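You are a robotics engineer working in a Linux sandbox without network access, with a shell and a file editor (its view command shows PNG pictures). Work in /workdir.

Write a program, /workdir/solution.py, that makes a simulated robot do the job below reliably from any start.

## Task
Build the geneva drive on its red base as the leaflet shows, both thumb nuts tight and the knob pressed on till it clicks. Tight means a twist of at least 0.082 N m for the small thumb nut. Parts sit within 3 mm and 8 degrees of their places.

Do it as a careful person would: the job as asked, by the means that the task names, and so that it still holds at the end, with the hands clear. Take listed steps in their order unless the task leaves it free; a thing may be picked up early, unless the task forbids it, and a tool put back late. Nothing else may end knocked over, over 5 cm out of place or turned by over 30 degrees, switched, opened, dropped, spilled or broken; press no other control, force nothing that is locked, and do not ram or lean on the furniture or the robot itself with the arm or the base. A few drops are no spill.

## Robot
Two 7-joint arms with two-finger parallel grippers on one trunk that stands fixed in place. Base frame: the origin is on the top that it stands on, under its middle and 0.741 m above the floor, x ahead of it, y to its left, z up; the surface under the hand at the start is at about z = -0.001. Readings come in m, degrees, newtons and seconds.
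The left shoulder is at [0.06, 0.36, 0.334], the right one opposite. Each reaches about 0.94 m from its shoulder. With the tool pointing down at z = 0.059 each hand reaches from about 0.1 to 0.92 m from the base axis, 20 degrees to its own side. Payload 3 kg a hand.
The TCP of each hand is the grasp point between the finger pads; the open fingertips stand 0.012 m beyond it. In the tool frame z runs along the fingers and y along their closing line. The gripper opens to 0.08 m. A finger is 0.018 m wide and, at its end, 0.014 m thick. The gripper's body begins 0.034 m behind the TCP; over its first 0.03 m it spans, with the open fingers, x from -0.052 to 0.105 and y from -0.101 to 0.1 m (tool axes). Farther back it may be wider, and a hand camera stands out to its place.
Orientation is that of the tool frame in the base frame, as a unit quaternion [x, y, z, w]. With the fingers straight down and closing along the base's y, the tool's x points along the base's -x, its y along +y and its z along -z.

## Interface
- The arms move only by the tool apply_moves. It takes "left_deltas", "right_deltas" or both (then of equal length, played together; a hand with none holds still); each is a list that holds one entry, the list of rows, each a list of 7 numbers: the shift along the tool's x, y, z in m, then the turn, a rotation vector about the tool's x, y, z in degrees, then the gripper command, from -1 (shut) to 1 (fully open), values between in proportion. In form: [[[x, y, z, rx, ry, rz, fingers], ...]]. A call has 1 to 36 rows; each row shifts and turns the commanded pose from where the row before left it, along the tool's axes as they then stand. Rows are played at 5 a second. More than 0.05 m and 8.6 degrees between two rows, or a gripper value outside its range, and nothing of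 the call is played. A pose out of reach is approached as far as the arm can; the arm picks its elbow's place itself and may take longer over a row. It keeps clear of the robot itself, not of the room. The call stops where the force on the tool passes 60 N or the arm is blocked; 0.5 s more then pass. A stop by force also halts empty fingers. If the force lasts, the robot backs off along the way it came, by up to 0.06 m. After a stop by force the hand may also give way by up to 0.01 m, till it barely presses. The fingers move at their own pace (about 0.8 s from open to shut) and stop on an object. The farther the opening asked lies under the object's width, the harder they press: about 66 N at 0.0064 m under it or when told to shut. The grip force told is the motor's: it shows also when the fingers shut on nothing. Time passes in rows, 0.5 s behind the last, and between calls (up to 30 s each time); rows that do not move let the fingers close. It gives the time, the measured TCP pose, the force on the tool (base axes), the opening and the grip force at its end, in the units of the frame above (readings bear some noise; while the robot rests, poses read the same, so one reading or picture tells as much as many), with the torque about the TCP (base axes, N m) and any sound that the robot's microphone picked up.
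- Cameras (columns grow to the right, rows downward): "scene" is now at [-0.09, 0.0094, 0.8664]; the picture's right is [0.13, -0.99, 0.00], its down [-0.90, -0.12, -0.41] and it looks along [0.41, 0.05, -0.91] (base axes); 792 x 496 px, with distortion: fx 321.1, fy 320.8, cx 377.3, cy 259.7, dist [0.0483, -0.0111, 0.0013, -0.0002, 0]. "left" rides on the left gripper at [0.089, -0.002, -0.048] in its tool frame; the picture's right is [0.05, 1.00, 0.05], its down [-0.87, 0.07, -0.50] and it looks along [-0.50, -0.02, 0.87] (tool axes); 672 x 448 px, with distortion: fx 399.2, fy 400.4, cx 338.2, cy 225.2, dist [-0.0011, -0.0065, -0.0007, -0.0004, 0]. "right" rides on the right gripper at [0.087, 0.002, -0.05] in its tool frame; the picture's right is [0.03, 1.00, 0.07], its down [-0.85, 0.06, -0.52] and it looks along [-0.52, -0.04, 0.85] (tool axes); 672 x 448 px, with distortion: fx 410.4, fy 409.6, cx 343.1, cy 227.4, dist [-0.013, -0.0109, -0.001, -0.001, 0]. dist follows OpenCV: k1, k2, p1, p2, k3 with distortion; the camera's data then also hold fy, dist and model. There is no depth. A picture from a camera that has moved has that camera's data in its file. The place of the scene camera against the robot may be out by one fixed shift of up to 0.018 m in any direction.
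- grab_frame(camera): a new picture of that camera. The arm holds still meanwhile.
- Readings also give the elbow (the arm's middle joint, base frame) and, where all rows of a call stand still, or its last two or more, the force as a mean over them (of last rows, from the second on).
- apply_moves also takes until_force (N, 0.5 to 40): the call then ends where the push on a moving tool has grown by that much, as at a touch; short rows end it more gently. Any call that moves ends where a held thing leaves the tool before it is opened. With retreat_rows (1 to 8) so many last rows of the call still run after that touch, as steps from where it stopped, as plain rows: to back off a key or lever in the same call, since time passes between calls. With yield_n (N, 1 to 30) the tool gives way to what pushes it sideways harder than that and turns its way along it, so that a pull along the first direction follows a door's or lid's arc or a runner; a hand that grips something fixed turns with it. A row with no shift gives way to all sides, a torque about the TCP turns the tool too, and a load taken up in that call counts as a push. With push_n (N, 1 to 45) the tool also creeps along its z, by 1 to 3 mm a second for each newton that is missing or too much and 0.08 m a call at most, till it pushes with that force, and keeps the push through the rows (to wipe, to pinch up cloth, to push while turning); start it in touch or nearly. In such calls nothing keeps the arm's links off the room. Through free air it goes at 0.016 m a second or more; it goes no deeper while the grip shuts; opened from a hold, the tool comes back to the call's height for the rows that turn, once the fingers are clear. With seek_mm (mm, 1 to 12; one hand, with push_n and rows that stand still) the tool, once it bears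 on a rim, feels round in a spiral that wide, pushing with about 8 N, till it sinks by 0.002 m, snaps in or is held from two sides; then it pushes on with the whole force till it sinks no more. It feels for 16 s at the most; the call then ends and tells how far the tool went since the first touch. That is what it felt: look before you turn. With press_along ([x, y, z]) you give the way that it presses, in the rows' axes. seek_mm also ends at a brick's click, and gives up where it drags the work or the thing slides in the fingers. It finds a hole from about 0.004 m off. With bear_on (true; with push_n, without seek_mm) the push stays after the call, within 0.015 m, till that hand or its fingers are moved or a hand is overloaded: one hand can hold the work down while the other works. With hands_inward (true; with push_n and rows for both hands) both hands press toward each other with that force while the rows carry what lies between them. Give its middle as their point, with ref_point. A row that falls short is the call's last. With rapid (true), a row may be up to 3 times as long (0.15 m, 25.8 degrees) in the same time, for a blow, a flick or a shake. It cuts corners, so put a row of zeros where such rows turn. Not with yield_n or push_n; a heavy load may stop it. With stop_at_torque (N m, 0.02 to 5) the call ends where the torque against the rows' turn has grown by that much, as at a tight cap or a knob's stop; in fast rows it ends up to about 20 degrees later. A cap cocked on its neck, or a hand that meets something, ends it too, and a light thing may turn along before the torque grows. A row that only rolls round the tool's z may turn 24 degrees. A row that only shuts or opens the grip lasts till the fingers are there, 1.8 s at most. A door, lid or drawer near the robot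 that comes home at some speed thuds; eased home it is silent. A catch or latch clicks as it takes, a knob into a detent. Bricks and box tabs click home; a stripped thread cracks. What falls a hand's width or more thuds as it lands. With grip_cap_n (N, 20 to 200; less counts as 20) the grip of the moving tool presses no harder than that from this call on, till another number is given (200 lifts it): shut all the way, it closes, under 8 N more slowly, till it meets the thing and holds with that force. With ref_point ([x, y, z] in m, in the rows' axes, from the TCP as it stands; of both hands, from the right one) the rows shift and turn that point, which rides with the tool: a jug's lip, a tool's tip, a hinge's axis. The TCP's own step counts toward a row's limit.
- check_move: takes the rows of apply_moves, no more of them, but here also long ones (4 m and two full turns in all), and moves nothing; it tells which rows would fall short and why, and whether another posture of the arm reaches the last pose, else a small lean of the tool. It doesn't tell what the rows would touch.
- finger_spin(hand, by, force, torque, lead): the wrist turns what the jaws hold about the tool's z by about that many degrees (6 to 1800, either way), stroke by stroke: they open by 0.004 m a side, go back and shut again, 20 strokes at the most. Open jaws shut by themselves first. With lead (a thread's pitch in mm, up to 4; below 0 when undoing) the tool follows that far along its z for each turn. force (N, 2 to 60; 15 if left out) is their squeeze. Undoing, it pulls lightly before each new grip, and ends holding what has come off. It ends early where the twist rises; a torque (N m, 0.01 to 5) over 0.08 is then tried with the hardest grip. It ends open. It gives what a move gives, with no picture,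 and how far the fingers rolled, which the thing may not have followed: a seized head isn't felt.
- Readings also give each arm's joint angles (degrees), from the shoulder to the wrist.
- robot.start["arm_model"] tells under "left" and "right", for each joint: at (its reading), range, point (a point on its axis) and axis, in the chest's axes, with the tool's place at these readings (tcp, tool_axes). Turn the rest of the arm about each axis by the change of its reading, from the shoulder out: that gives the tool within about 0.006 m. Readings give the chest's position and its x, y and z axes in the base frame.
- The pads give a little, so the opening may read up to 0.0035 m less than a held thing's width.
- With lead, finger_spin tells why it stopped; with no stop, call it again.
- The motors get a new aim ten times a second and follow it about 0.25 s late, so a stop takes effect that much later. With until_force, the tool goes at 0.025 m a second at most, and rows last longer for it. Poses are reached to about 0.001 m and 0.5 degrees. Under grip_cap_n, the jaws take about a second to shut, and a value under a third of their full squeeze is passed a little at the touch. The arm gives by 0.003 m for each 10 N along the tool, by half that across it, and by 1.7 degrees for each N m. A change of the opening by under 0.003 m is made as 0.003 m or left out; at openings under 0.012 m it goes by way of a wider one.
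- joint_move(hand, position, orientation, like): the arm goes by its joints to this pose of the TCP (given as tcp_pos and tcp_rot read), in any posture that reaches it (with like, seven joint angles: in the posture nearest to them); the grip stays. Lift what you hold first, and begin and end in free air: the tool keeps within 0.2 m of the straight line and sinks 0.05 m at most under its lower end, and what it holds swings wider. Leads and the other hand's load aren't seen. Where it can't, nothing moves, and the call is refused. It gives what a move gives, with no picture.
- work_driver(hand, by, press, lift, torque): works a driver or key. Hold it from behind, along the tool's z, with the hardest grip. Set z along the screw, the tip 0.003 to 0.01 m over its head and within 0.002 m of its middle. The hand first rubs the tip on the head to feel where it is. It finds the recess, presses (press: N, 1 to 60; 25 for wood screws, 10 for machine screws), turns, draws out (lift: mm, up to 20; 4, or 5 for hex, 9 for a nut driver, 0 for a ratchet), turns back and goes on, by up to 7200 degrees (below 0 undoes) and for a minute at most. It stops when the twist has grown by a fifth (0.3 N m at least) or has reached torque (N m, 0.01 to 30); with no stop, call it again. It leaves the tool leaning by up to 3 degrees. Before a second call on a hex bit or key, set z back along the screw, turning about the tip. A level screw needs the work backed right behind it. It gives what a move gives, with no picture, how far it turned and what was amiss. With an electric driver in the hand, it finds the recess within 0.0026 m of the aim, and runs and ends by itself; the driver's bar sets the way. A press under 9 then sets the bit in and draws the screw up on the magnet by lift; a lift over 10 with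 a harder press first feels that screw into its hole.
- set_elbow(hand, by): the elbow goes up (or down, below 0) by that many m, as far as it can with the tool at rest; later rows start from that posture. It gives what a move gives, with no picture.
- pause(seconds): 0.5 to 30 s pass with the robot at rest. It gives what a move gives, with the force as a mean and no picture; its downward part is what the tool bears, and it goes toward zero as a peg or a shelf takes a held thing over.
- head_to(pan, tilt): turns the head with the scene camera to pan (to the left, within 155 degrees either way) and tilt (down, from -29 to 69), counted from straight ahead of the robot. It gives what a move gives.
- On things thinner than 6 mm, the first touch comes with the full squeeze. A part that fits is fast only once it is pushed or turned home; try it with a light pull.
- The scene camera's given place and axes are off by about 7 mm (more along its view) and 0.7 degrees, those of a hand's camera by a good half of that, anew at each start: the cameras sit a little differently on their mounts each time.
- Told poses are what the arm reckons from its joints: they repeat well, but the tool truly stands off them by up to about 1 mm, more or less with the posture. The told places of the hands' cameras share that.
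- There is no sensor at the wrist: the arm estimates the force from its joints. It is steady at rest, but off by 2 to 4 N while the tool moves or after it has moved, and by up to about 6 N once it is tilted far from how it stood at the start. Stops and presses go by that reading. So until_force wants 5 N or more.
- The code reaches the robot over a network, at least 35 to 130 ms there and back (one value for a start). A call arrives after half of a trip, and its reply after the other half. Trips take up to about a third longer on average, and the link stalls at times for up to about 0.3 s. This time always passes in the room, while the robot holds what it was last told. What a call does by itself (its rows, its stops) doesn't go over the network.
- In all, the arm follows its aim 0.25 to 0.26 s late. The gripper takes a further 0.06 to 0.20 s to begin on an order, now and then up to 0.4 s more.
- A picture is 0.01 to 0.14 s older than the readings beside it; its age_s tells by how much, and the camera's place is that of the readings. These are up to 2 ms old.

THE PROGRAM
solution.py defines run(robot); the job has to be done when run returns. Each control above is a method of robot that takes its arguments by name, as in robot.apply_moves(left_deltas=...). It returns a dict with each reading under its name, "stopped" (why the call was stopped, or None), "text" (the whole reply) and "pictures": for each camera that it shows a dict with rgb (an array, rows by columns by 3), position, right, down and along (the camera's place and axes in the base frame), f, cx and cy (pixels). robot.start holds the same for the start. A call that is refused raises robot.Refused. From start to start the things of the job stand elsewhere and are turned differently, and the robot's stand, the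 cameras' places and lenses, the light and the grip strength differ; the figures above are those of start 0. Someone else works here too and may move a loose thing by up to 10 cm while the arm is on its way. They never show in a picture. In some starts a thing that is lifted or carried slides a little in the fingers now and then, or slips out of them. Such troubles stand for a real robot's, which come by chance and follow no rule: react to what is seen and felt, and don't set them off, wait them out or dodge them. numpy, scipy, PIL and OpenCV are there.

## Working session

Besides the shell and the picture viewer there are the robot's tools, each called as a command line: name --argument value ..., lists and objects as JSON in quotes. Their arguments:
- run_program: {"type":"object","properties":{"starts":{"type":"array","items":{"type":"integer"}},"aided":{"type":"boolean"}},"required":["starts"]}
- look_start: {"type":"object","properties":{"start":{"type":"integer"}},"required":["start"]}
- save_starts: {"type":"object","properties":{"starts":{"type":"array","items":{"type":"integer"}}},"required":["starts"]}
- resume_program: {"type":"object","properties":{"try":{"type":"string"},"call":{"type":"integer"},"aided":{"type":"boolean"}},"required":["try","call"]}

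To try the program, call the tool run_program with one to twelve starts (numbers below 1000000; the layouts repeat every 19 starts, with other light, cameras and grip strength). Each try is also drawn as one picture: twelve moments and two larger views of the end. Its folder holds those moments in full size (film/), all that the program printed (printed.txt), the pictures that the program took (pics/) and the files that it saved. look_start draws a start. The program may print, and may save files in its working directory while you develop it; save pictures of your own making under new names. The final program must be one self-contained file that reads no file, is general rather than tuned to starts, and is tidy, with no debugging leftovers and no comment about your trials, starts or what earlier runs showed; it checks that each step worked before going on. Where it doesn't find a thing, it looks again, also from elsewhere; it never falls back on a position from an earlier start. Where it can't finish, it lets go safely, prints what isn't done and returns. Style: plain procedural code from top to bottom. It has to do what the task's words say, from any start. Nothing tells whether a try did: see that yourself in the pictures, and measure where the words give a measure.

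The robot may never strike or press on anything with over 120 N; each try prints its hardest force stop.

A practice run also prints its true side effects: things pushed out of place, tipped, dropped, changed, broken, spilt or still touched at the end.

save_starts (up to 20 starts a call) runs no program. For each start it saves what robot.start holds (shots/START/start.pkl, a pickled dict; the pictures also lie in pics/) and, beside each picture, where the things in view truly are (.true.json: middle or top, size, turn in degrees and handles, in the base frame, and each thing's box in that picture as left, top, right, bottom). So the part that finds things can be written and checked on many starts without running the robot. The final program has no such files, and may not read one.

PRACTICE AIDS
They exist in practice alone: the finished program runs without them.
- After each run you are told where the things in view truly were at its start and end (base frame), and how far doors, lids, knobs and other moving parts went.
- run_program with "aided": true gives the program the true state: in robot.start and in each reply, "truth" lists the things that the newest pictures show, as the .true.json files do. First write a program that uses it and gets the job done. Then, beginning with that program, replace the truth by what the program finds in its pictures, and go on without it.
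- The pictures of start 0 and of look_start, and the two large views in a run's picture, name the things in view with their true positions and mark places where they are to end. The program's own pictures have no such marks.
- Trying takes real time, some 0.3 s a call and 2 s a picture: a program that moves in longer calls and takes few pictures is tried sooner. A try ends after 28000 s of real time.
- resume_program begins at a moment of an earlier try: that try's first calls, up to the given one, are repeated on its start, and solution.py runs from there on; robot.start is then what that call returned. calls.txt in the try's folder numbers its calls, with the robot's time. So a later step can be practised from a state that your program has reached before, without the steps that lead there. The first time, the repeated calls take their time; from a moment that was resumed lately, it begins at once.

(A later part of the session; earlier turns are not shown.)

View /workdir/dev/a.png

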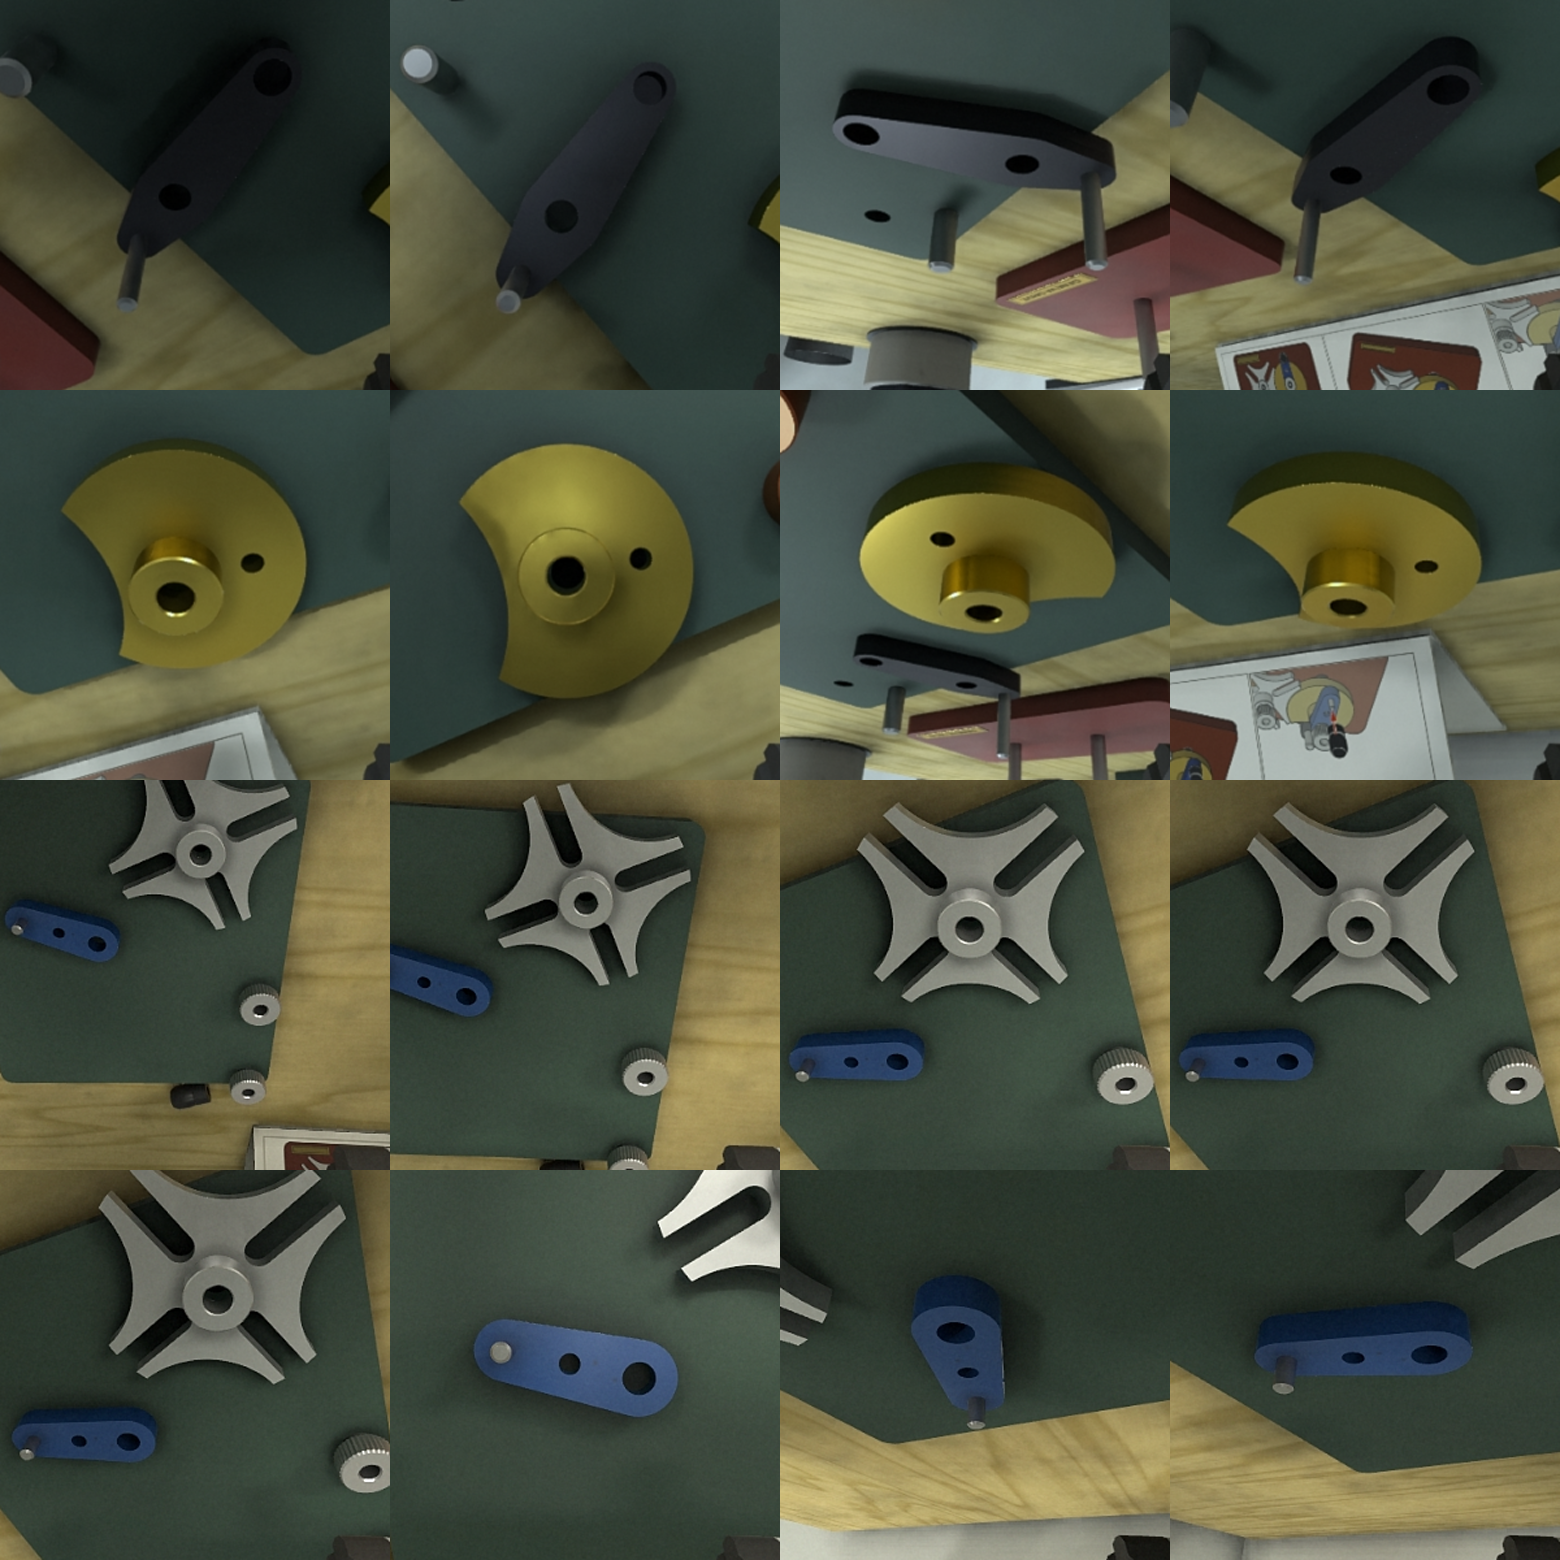

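View /workdir/dev/b.png

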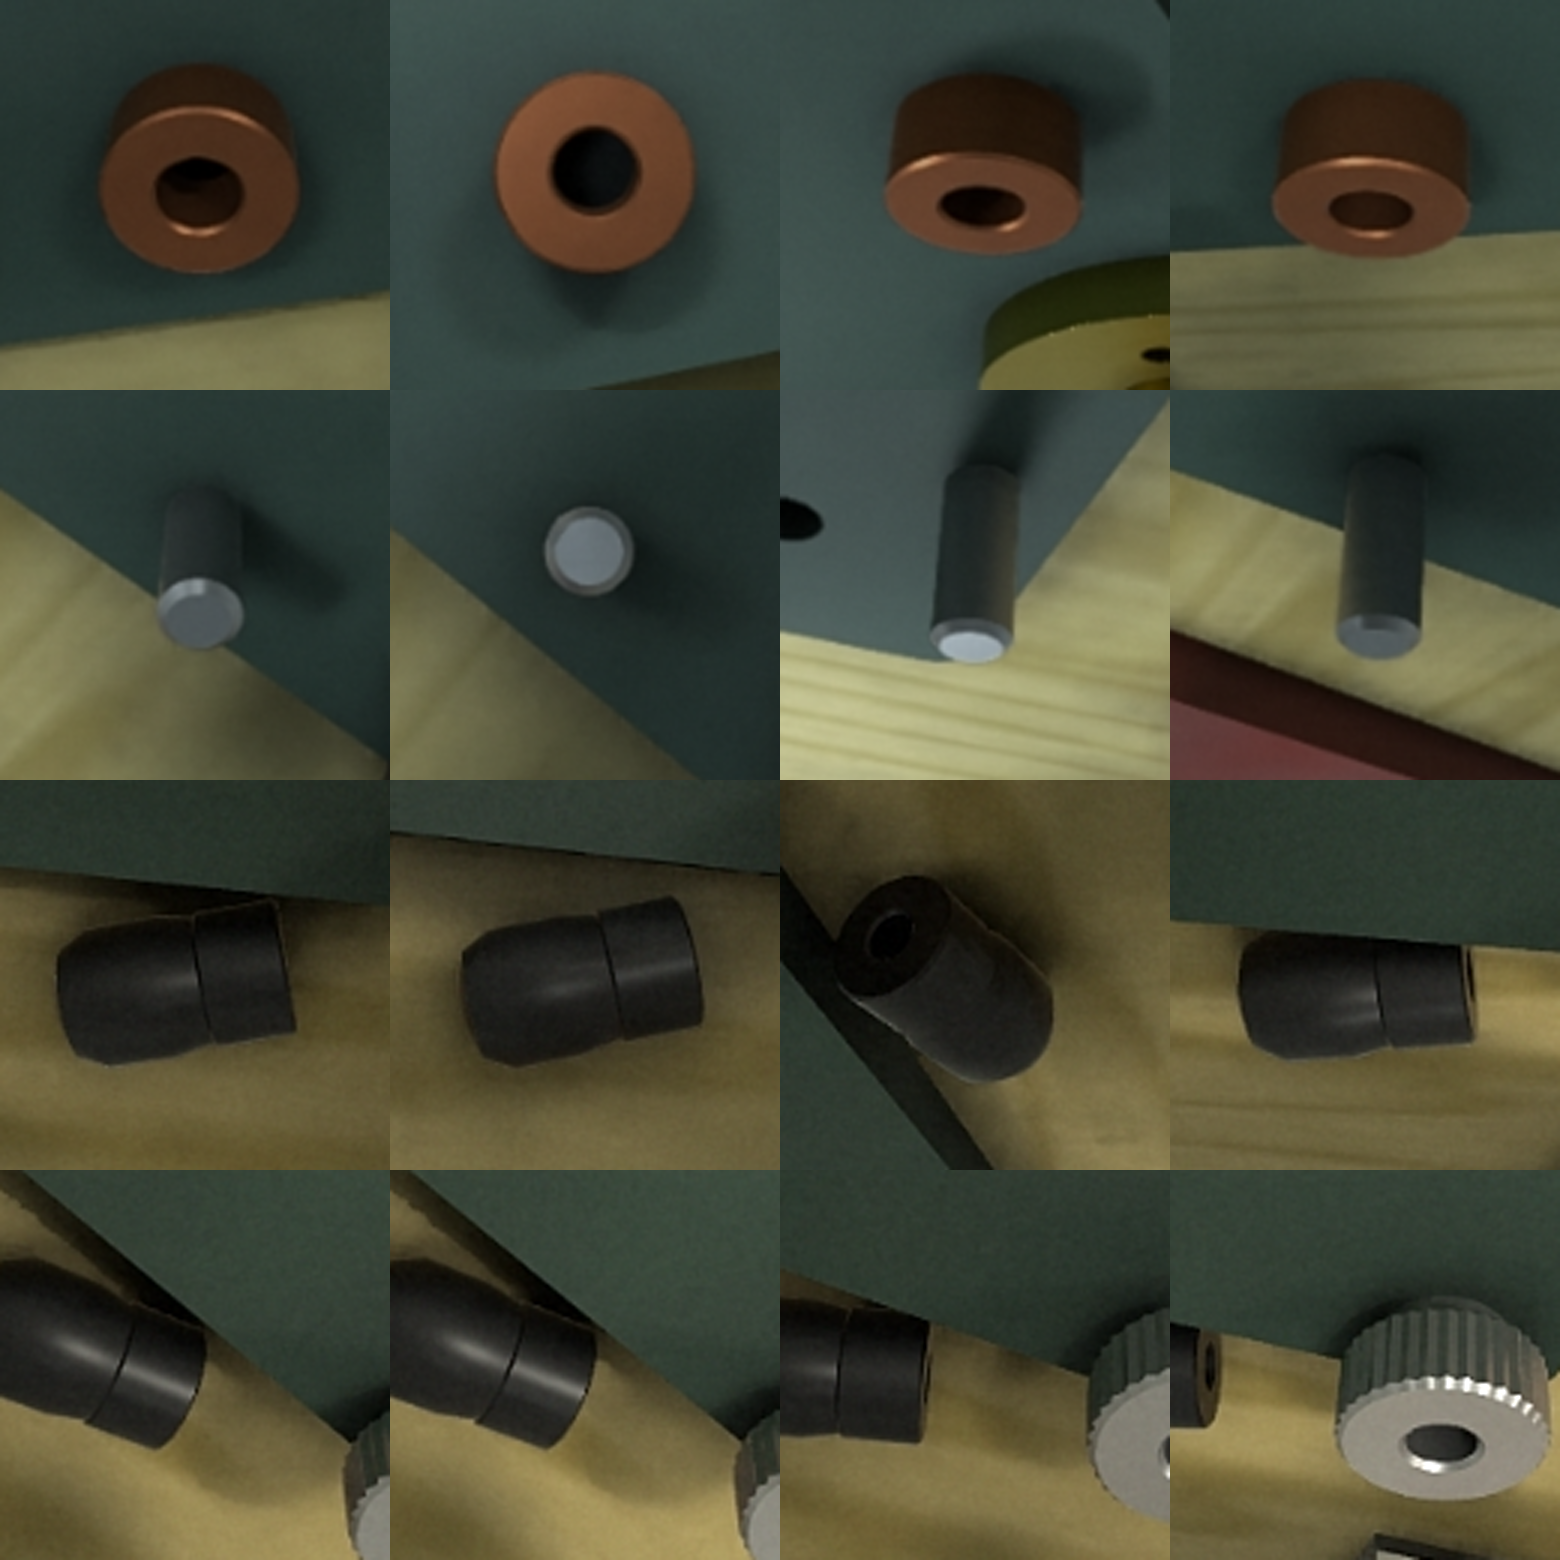

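View /workdir/dev/c.png

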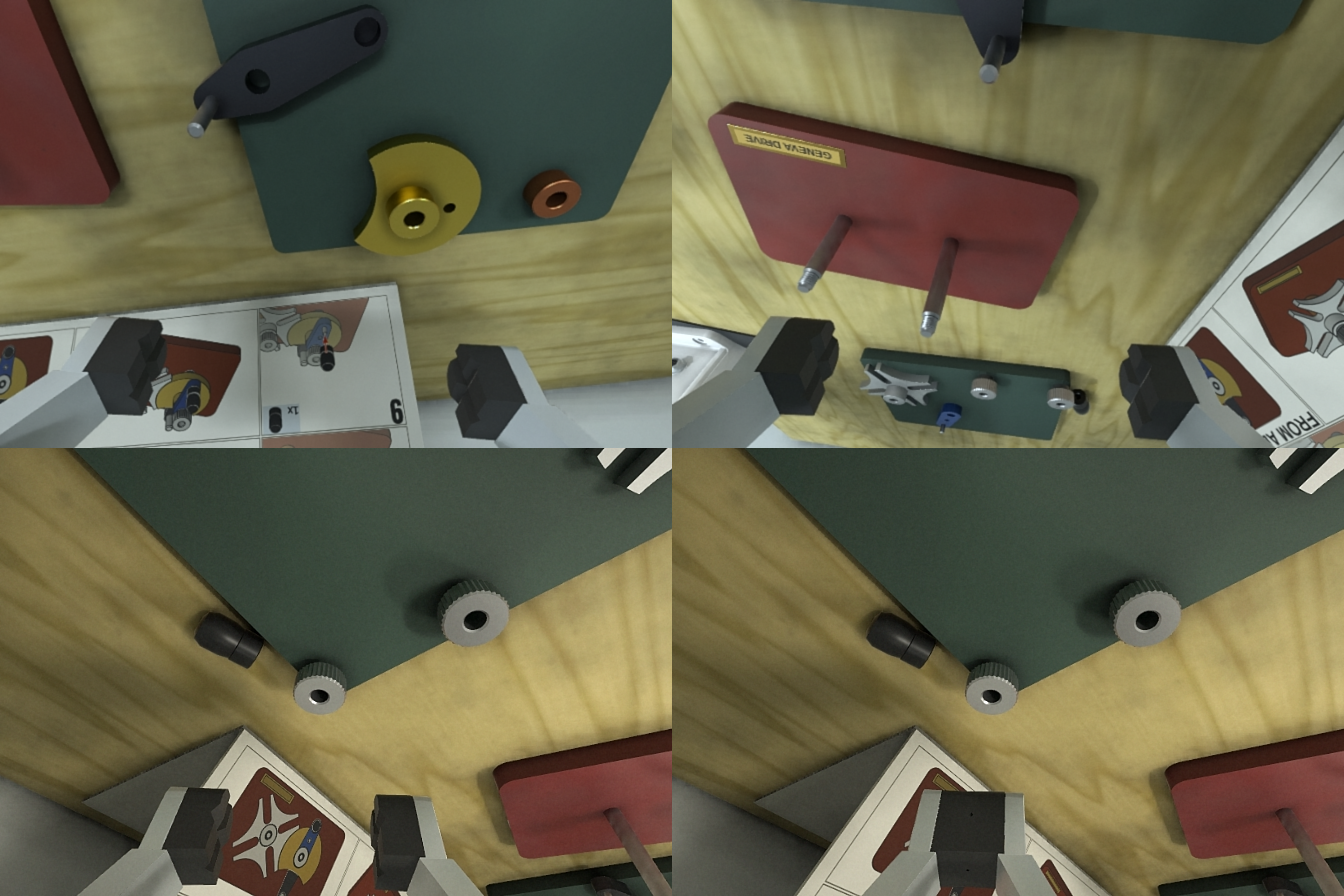

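```bash
cd /workdir; python3 -c "
import pickle,cv2,numpy as np
from scipy.spatial.transform import Rotation as Rot
np.set_printoptions(precision=3,suppress=True,linewidth=200)
ims=[]
for s in range(38):
    d=pickle.load(open(f'shots/{s}/start.pkl','rb'))
    o=''
    for h in ('left','right'):
        p=np.array(d[h+'_tcp_pos']);R=Rot.from_quat(d[h+'_tcp_rot']).as_matrix();c=d['pictures'][h]
        cp=R.T@(c['position']-p); cR=R.T@np.stack([c['right'],c['down'],c['along']],1)
        q=cR.T@(-cp)
        o+=f\" | {cp} tilt {np.degrees(np.arctan2(-cR[0,2],cR[2,2])):.0f} f {c['f']:.0f} {c['rgb'].shape[:2]} tcp v {c['cy']+c['fy']*q[1]/q[2]:.0f} k1 {c['dist'][0]}\"
        ims.append(cv2.resize(c['rgb'][:,:,::-1],(224,150),interpolation=cv2.INTER_AREA))
    if s%2==0 or s<8: print(s,o,round(d['pictures']['scene']['f']))
cv2.imwrite('dev/a.png',np.vstack([np.hstack(ims[i*8:i*8+8]) for i in range(6)]))
"
```

```text
0  | [ 0.089 -0.001 -0.048] tilt 30 f 399 (448, 672) tcp v 472 k1 -0.0011 | [ 0.087  0.002 -0.05 ] tilt 31 f 410 (448, 672) tcp v 452 k1 -0.013 321
1  | [ 0.087 -0.003 -0.051] tilt 39 f 409 (448, 672) tcp v 379 k1 -0.0137 | [ 0.087 -0.002 -0.047] tilt 37 f 343 (448, 672) tcp v 381 k1 -0.0165 310
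2  | [ 0.09   0.005 -0.046] tilt 34 f 404 (448, 672) tcp v 440 k1 0.0331 | [ 0.09   0.002 -0.049] tilt 31 f 352 (448, 672) tcp v 424 k1 0.0491 337
3  | [ 0.085 -0.003 -0.05 ] tilt 35 f 392 (448, 672) tcp v 406 k1 0.0414 | [ 0.093 -0.006 -0.049] tilt 37 f 328 (448, 672) tcp v 371 k1 0.0501 306
4  | [ 0.085  0.006 -0.05 ] tilt 35 f 409 (448, 672) tcp v 426 k1 0.0203 | [ 0.086 -0.002 -0.046] tilt 37 f 382 (448, 672) tcp v 398 k1 -0.0083 402
5  | [ 0.089 -0.004 -0.049] tilt 38 f 342 (448, 672) tcp v 372 k1 -0.0136 | [ 0.082 -0.002 -0.046] tilt 34 f 351 (448, 672) tcp v 403 k1 -0.0083 335
6  | [ 0.086  0.001 -0.048] tilt 39 f 392 (448, 672) tcp v 371 k1 0.0455 | [ 0.089 -0.005 -0.05 ] tilt 36 f 422 (448, 672) tcp v 426 k1 0.0002 317
7  | [ 0.09   0.005 -0.049] tilt 32 f 374 (448, 672) tcp v 440 k1 0.0012 | [ 0.082  0.002 -0.046] tilt 35 f 387 (448, 672) tcp v 405 k1 -0.0024 369
8  | [ 0.085  0.005 -0.046] tilt 30 f 365 (448, 672) tcp v 457 k1 0.0381 | [ 0.088  0.002 -0.051] tilt 29 f 403 (448, 672) tcp v 468 k1 0.052 348
10  | [ 0.086  0.002 -0.052] tilt 38 f 379 (448, 672) tcp v 360 k1 0.0401 | [ 0.093  0.004 -0.05 ] tilt 33 f 378 (448, 672) tcp v 428 k1 0.0339 323
12  | [ 0.095  0.003 -0.05 ] tilt 36 f 375 (448, 672) tcp v 408 k1 0.043 | [ 0.089  0.002 -0.046] tilt 30 f 371 (448, 672) tcp v 463 k1 -0.0203 432
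14  | [ 0.086 -0.001 -0.051] tilt 34 f 394 (448, 672) tcp v 415 k1 -0.0083 | [ 0.088 -0.002 -0.047] tilt 38 f 416 (448, 672) tcp v 407 k1 -0.0139 360
16  | [ 0.092 -0.004 -0.045] tilt 34 f 378 (448, 672) tcp v 423 k1 0.007 | [ 0.091  0.005 -0.047] tilt 29 f 351 (448, 672) tcp v 462 k1 0.007 336
18  | [ 0.085 -0.003 -0.049] tilt 37 f 389 (448, 672) tcp v 393 k1 0.021 | [ 0.088 -0.007 -0.05 ] tilt 36 f 340 (448, 672) tcp v 379 k1 0.0059 372
20  | [ 0.096 -0.002 -0.051] tilt 33 f 381 (448, 672) tcp v 434 k1 -0.0015 | [ 0.093 -0.002 -0.049] tilt 31 f 364 (448, 672) tcp v 447 k1 0.0013 315
22  | [ 0.087 -0.003 -0.051] tilt 32 f 418 (448, 672) tcp v 451 k1 -0.0174 | [ 0.093 -0.003 -0.051] tilt 35 f 356 (448, 672) tcp v 409 k1 0.0009 362
24  | [ 0.087 -0.006 -0.049] tilt 33 f 333 (448, 672) tcp v 408 k1 0.0459 | [ 0.089  0.004 -0.049] tilt 37 f 377 (448, 672) tcp v 393 k1 0.049 368
26  | [ 0.093  0.002 -0.047] tilt 34 f 392 (448, 672) tcp v 451 k1 0.0004 | [ 0.09  -0.006 -0.049] tilt 29 f 390 (448, 672) tcp v 465 k1 0.036 395
28  | [ 0.086  0.002 -0.049] tilt 30 f 362 (448, 672) tcp v 434 k1 0.0275 | [ 0.095 -0.007 -0.05 ] tilt 35 f 396 (448, 672) tcp v 416 k1 0.0201 302
30  | [ 0.086  0.001 -0.051] tilt 32 f 343 (448, 672) tcp v 404 k1 0.0001 | [ 0.094 -0.    -0.051] tilt 39 f 328 (448, 672) tcp v 369 k1 0.0293 320
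32  | [ 0.088 -0.003 -0.048] tilt 33 f 402 (448, 672) tcp v 430 k1 0.0 | [ 0.089  0.003 -0.046] tilt 36 f 406 (448, 672) tcp v 417 k1 0.047 319
34  | [ 0.092 -0.002 -0.046] tilt 33 f 408 (448, 672) tcp v 471 k1 0.0033 | [ 0.094  0.003 -0.049] tilt 36 f 382 (448, 672) tcp v 401 k1 0.0197 334
36  | [ 0.09  -0.005 -0.048] tilt 36 f 356 (448, 672) tcp v 396 k1 -0.0245 | [ 0.09   0.    -0.047] tilt 29 f 353 (448, 672) tcp v 449 k1 -0.0076 343
```

View /workdir/dev/a.png

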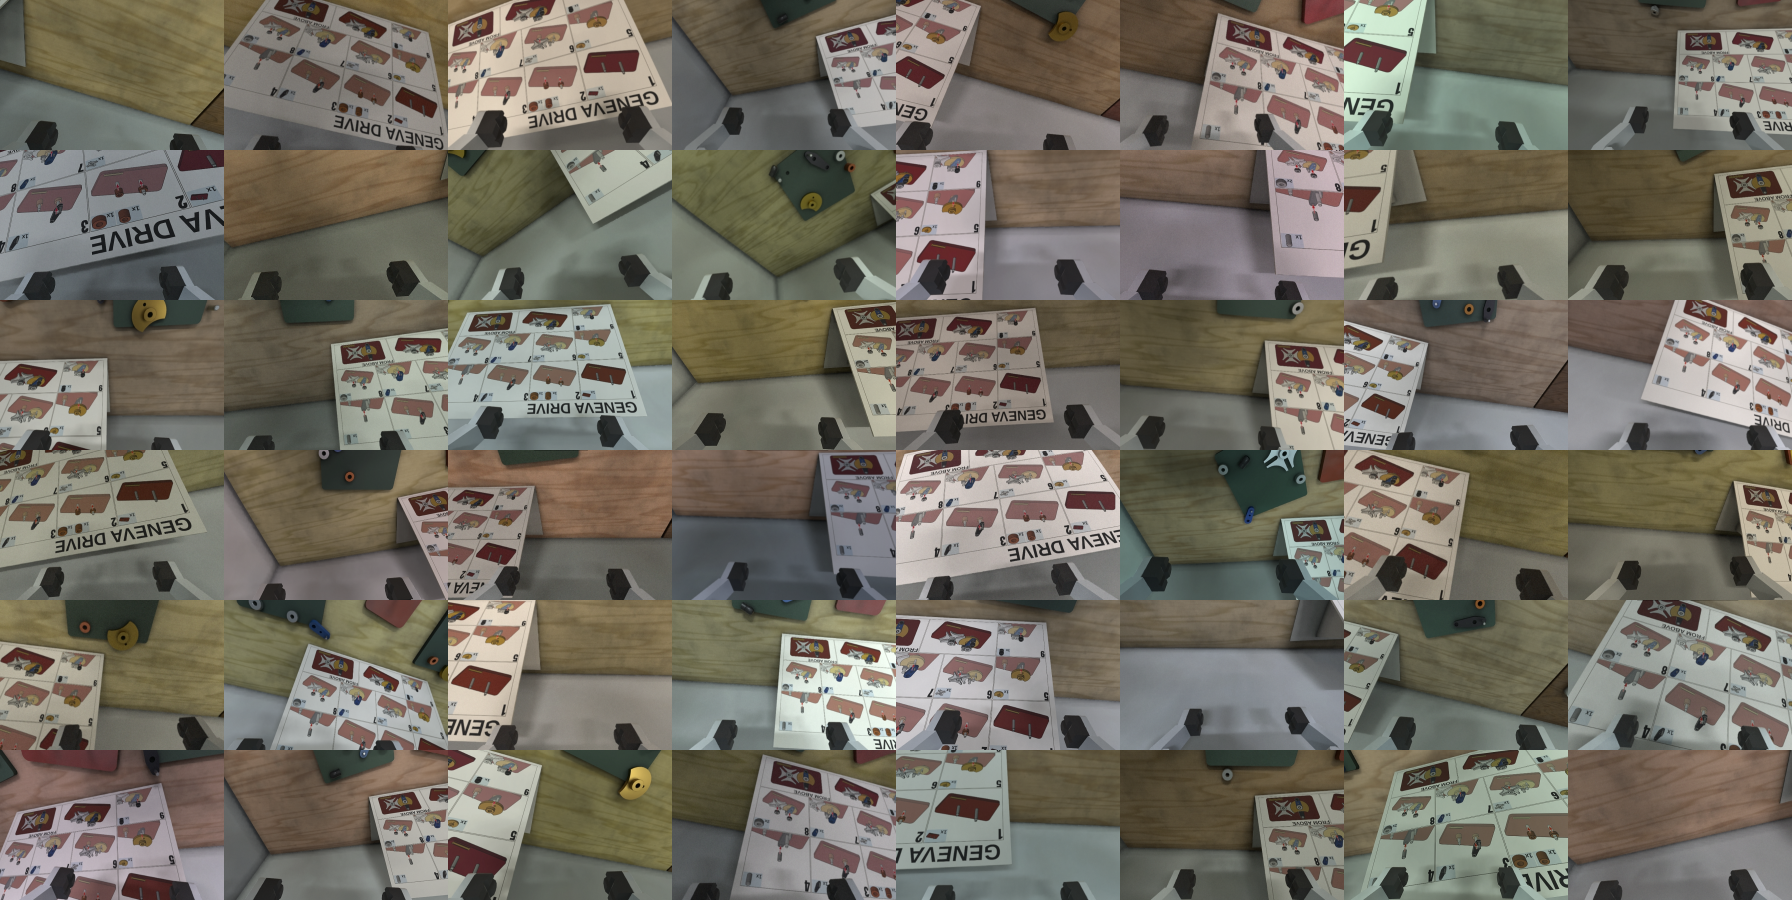

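```bash
cd /workdir; cat > dev/ortho.py <<'EOF'
import pickle,cv2,numpy as np,json
def proj(c,P):
    R=np.stack([c['right'],c['down'],c['along']],1)
    q=(P-c['position'])@R; x=q[...,0]/q[...,2]; y=q[...,1]/q[...,2]; k1,k2,p1,p2,k3=c['dist']; r=x*x+y*y
    f=1+k1*r+k2*r*r
    return np.stack([c['f']*(x*f+2*p1*x*y+p2*(r+2*x*x))+c['cx'],c['fy']*(y*f+p1*(r+2*y*y)+2*p2*x*y)+c['cy']],-1).astype(np.float32)
ims=[];lf=[]
for s in range(19):
    d=pickle.load(open(f'shots/{s}/start.pkl','rb')); c=d['pictures']['scene']
    X,Y=np.meshgrid(np.arange(0.72,0.0,-0.0026),np.arange(0.55,-0.55,-0.0026),indexing='ij')
    uv=proj(c,np.stack([X,Y,0*X+0.005],-1)); im=cv2.remap(c['rgb'][:,:,::-1],uv,None,cv2.INTER_CUBIC)
    cv2.putText(im,str(s),(10,30),0,1,(0,0,255),2); ims.append(im)
ims.append(ims[0]*0)
cv2.imwrite('dev/b.png',np.vstack([np.hstack(ims[i*4:i*4+4]) for i in range(5)]))
EOF
python3 dev/ortho.py
```

```text
(no output)
```

View /workdir/dev/b.png

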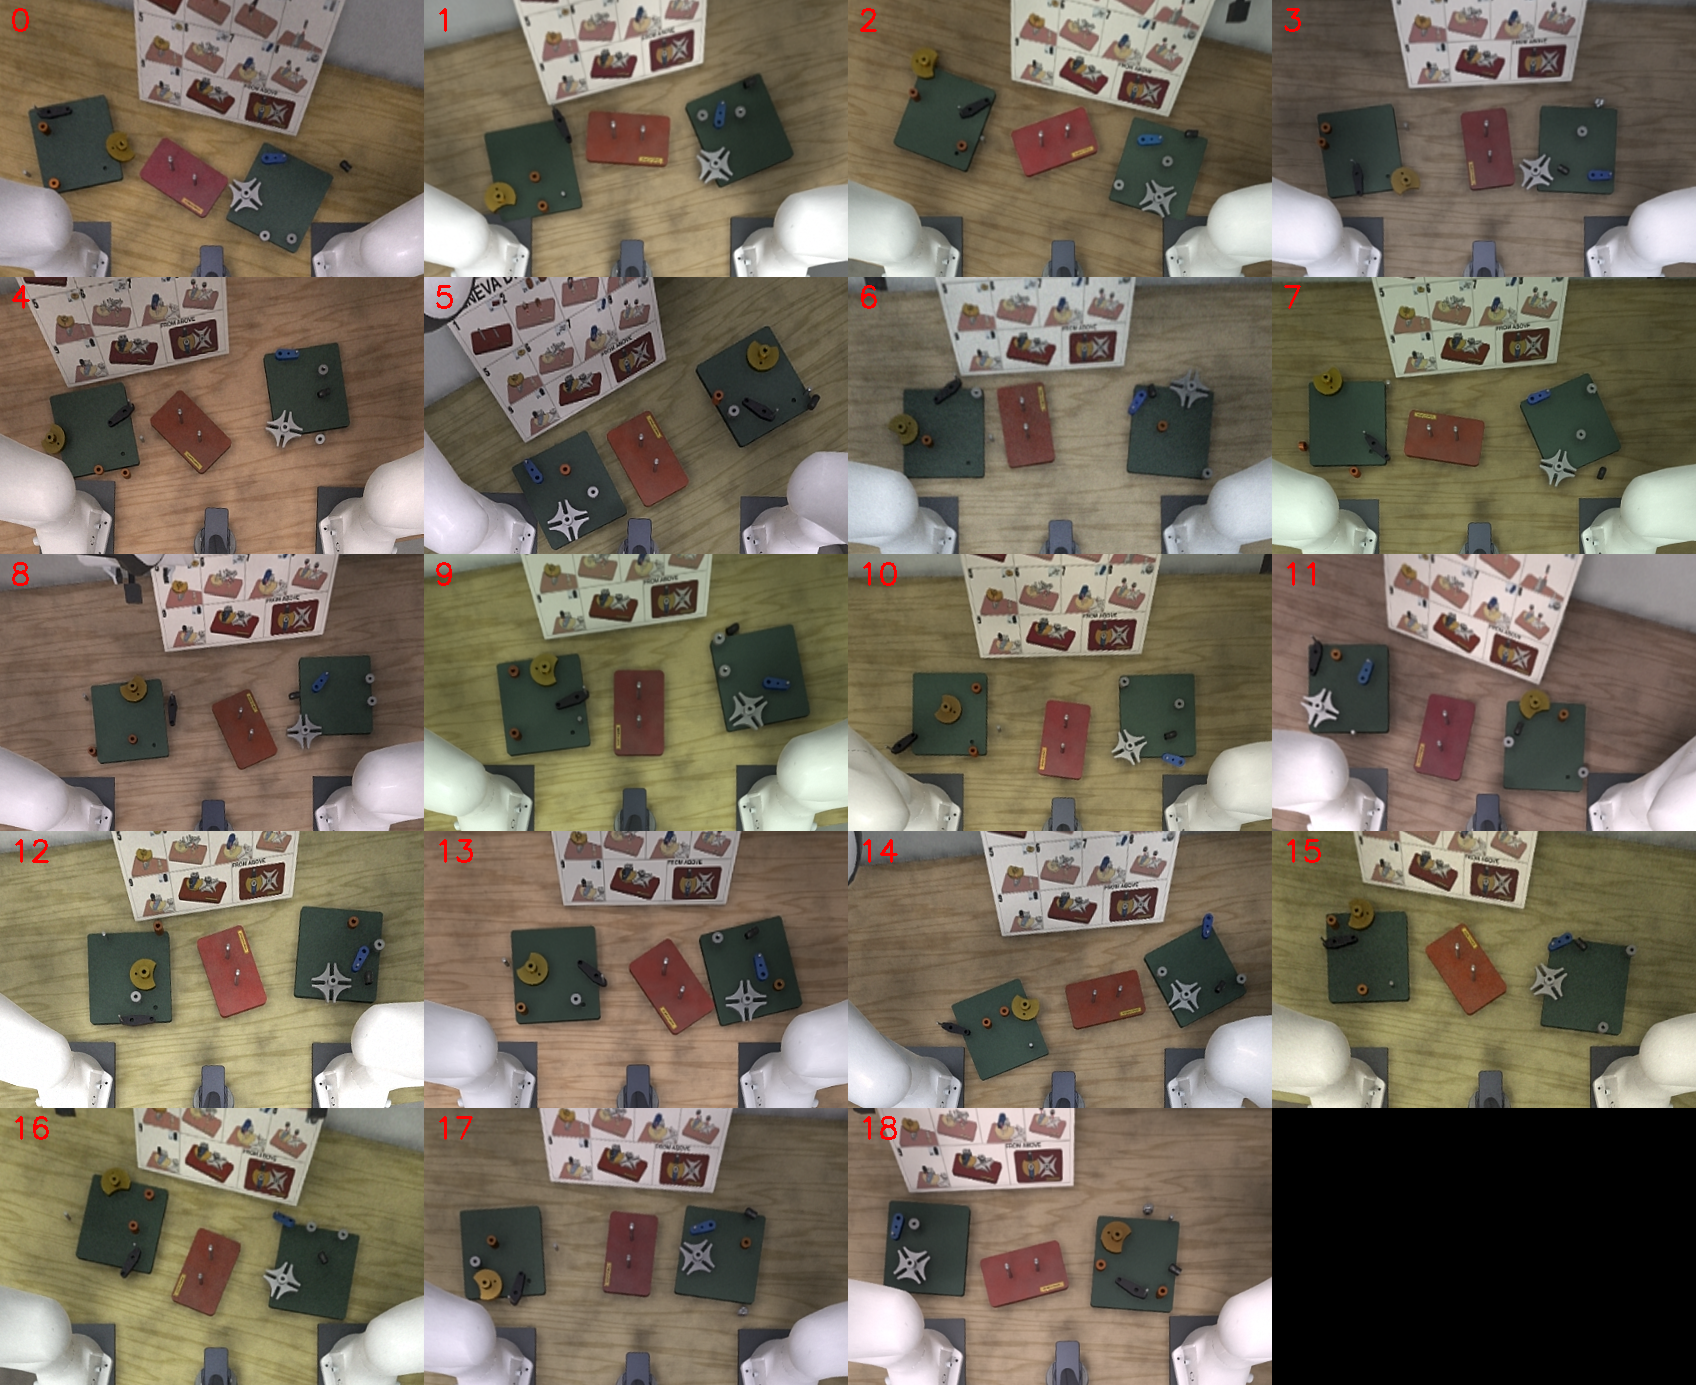

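```bash
cd /workdir; cat > dev/kin.py <<'EOF'
import numpy as np
from scipy.spatial.transform import Rotation as Rot

LINKS = [(0, 0.333, 0), (0, 0, -90), (0, 0.316, 90), (0.0825, 0, 90), (-0.0825, 0.384, -90), (0, 0, 90), (0.088, 0, 90)]
TOOL = 0.207
SHOULDER = {'left': np.array([0.06, 0.36, 0.334]), 'right': np.array([0.06, -0.36, 0.334])}
SIGN = {'left': np.array([-1, 1, -1, -1, -1, -1, -1]), 'right': np.array([1, 1, 1, -1, 1, -1, 1])}
ZERO = np.array([0, 0, 0, 0, 0, 180, 180])
RANGE = np.array([[-164.0, 164.0], [-99.0, 99.0], [-164.0, 164.0], [6.0, 174.0], [-164.0, 164.0], [-33.0, 179.0], [-209.0, 119.0]])

def turn(axis, deg):
    a = np.radians(np.asarray(deg, float))
    c, s = np.cos(a), np.sin(a)
    i, j = (axis + 1) % 3, (axis + 2) % 3
    R = np.zeros(a.shape + (3, 3))
    R[..., axis, axis] = 1
    R[..., i, i], R[..., i, j], R[..., j, i], R[..., j, j] = c, -s, s, c
    return R

def forward(hand, q):
    q = np.asarray(q, float) * SIGN[hand] + ZERO
    R = turn(2, q[..., 0])
    p = np.broadcast_to(SHOULDER[hand], R.shape[:-1])
    frames = [(p, R)]
    for i, (a, d, twist) in list(enumerate(LINKS))[1:]:
        p = p + a * R[..., 0]
        R = R @ turn(0, twist) @ turn(2, q[..., i])
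        p = p + d * R[..., 2]
        frames.append((p, R))
    return frames + [(p + TOOL * R[..., 2], R)]

def postures(hand, p, R, step=6.0):
    q7 = np.arange(RANGE[6, 0] + 1, RANGE[6, 1], step) * SIGN[hand][6] + ZERO[6]
    R6 = R @ turn(2, -q7) @ turn(0, -90)
    wrist = p - TOOL * R[:, 2] - 0.088 * R6[:, :, 0]
    s6 = np.einsum('nij,ni->nj', R6, SHOULDER[hand] - wrist)
    upper, fore = np.hypot(0.316, 0.0825), np.hypot(0.384, 0.0825)
    out = []
    with np.errstate(invalid='ignore'):
        inner = np.degrees(np.arccos((upper ** 2 + fore ** 2 - (s6 ** 2).sum(1)) / (2 * upper * fore)))
        q4 = inner - 180 - np.degrees(np.arctan2(0.0825, 0.316) + np.arctan2(0.0825, 0.384))
        R34 = turn(0, 90) @ turn(2, q4)
        s4 = np.einsum('nij,i->nj', R34, [-0.0825, 0, -0.316]) - [-0.0825, 0.384, 0]
        for side in (1, -1):
            q6 = np.degrees(np.arctan2(s6[:, 0], s6[:, 1]) + side * np.arccos(s4[:, 1] / np.hypot(s6[:, 0], s6[:, 1])))
            R56 = turn(0, 90) @ turn(2, q6)
            s5 = np.einsum('nij,nj->ni', R56, s6)
            q5 = np.degrees(np.arctan2(0, s4[:, 0]) - np.arctan2(s5[:, 1], s5[:, 0]))
            R3 = R6 @ np.swapaxes(R34 @ turn(0, -90) @ turn(2, q5) @ R56, 1, 2)
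            for flip in (1, -1):
                q1 = np.degrees(np.arctan2(flip * R3[:, 1, 2], flip * R3[:, 0, 2]))
                q2 = flip * np.degrees(np.arccos(np.clip(R3[:, 2, 2], -1, 1)))
                q3 = np.degrees(np.arctan2(flip * R3[:, 2, 1], -flip * R3[:, 2, 0]))
                out.append(np.stack([q1, q2, q3, q4, q5, q6, q7], 1))
    q = (np.concatenate(out) - ZERO) * SIGN[hand]
    q = (q - RANGE.mean(1) + 180) % 360 - 180 + RANGE.mean(1)
    return q[((q > RANGE[:, 0]) & (q < RANGE[:, 1])).all(1)]
EOF
cat > dev/t1.py <<'EOF'
import sys; sys.path.insert(0,'dev')
from kin import *
import pickle,time,json
np.set_printoptions(precision=2,suppress=True,linewidth=200)
L=pickle.load(open('runs/003_start9/log.pkl','rb'))
for l in L[::8]:
    h=l['hand'];r=l['r'];q=np.array(r[h+'_joint angles'])
    p,R=forward(h,q)[-1]
    Rt=Rot.from_quat(r[h+'_tcp_rot']).as_matrix()
    t=time.time();Q=postures(h,p,R);t=time.time()-t
    pp,RR=forward(h,Q)[-1]
    print(h,(p-r[h+'_tcp_pos'])*1000,np.degrees(Rot.from_matrix(Rt.T@R).as_rotvec()),len(Q),np.abs(pp-p).max() if len(Q) else 0,np.abs(Q-q).max(1).min() if len(Q) else 0,round(t,4))
D={}
for s in range(19):
    T={}
    for ss in (s,s+19):
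      for t in json.load(open(f'shots/{ss}/pics/000_scene.true.json'))['things']: T[t['name']]=t
    b=T.get('cam board',T.get('star board'))
    k=(T['model base']['size'][0]+T['model base']['size'][1]+b['size'][1])/0.54
    print(s,round(k,3),end='; ')
    for n,t in T.items(): D.setdefault(n,[]).append(np.array(t['size'])/k*1000)
print()
for n in D: print(n,np.mean(D[n],0),np.std(D[n],0))
EOF
python3 dev/t1.py
```

```text
left [ 0.42  0.02 -0.16] [-0.   -0.03  0.02] 52 1.3322676295501878e-15 55.90390310173302 0.001
left [-0.1   0.09 -0.02] [-0.08  0.   -0.04] 18 4.440892098500626e-16 17.2145811883141 0.0005
left [-0.26  0.27 -0.11] [0.03 0.09 0.04] 45 5.551115123125783e-16 3.9666224378964756 0.0005
left [ 0.37 -0.8   0.36] [ 0.04 -0.02 -0.03] 36 4.9404924595819466e-15 4.438747788806758 0.0005
left [ 0.19  0.43 -0.14] [-0.06  0.03 -0.09] 64 6.38378239159465e-16 0.2879924145512689 0.0004
left [ 0.74 -0.17  0.22] [-0.01 -0.04 -0.12] 30 6.661338147750939e-16 112.7 0.0004
right [ 0.5  -0.01  0.3 ] [ 0.04 -0.05  0.03] 8 3.3306690738754696e-16 12.27280093980039 0.0004
right [ 0.32 -0.55  0.36] [ 0.03 -0.    0.05] 32 4.440892098500626e-16 12.442390096400366 0.0004
right [-0.84  0.39 -0.38] [-0.03  0.14 -0.1 ] 35 4.163336342344337e-16 105.0 0.0004
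right [-0.06 -0.24 -0.05] [-0.03  0.1  -0.01] 36 2.275957200481571e-15 3.4815776365065005 0.0004
0 1.019; 1 1.065; 2 1.015; 3 0.985; 4 0.956; 5 1.074; 6 1.019; 7 0.981; 8 0.928; 9 1.07; 10 0.965; 11 1.026; 12 1.069; 13 1.081; 14 0.956; 15 1.028; 16 0.993; 17 1.026; 18 1.031; 
model base [200.05 119.99  77.68] [0.25 0.25 0.22]
short collar [24.11 24.11 11.92] [0.29 0.29 0.26]
tall collar [22.08 22.08 23.12] [0.34 0.34 0.31]
drive arm [85.61 25.2  40.03] [0.26 0.24 0.26]
drive pin [10.04 10.04 25.22] [0.27 0.27 0.23]
lock cam [62.53 73.68 22.08] [0.29 0.29 0.34]
star wheel [81.04 81.04 20.02] [0.33 0.33 0.35]
blue crank [62.8  23.33 20.02] [0.28 0.22 0.35]
small thumb nut [26.19 26.19 16.86] [0.23 0.23 0.28]
crank knob [19.03 19.03 30.43] [0.34 0.34 0.27]
geneva drive leaflet [414.58 190.51 261.58] [18.17  8.35 11.47]
cam board [200.08 219.96  11.96] [0.25 0.24 0.25]
star board [200.04 219.97  11.91] [0.26 0.23 0.27]
```

```bash
cd /workdir; cat > dev/ortho2.py <<'EOF'
import pickle,cv2,numpy as np,json
exec(open('dev/ortho.py').read().split('ims=')[0])
ims=[]
for s in range(19):
    d=pickle.load(open(f'shots/{s}/start.pkl','rb')); c=d['pictures']['scene']
    X,Y=np.meshgrid(np.arange(1.1,-0.3,-0.006),np.arange(1.0,-1.0,-0.006),indexing='ij')
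    uv=proj(c,np.stack([X,Y,0*X],-1)); im=cv2.remap(c['rgb'][:,:,::-1],uv,None,cv2.INTER_AREA)
    for x in (0,0.7): im[int((1.1-x)/0.006)]=(255,255,0)
    for y in (-0.6,0.6): im[:,int((1-y)/0.006)]=(255,255,0)
    cv2.putText(im,str(s),(10,30),0,1,(0,0,255),2); ims.append(im)
ims.append(ims[0]*0)
cv2.imwrite('dev/b.png',np.vstack([np.hstack(ims[i*5:i*5+5]) for i in range(4)]))
EOF
python3 dev/ortho2.py
```

```text
(no output)
```

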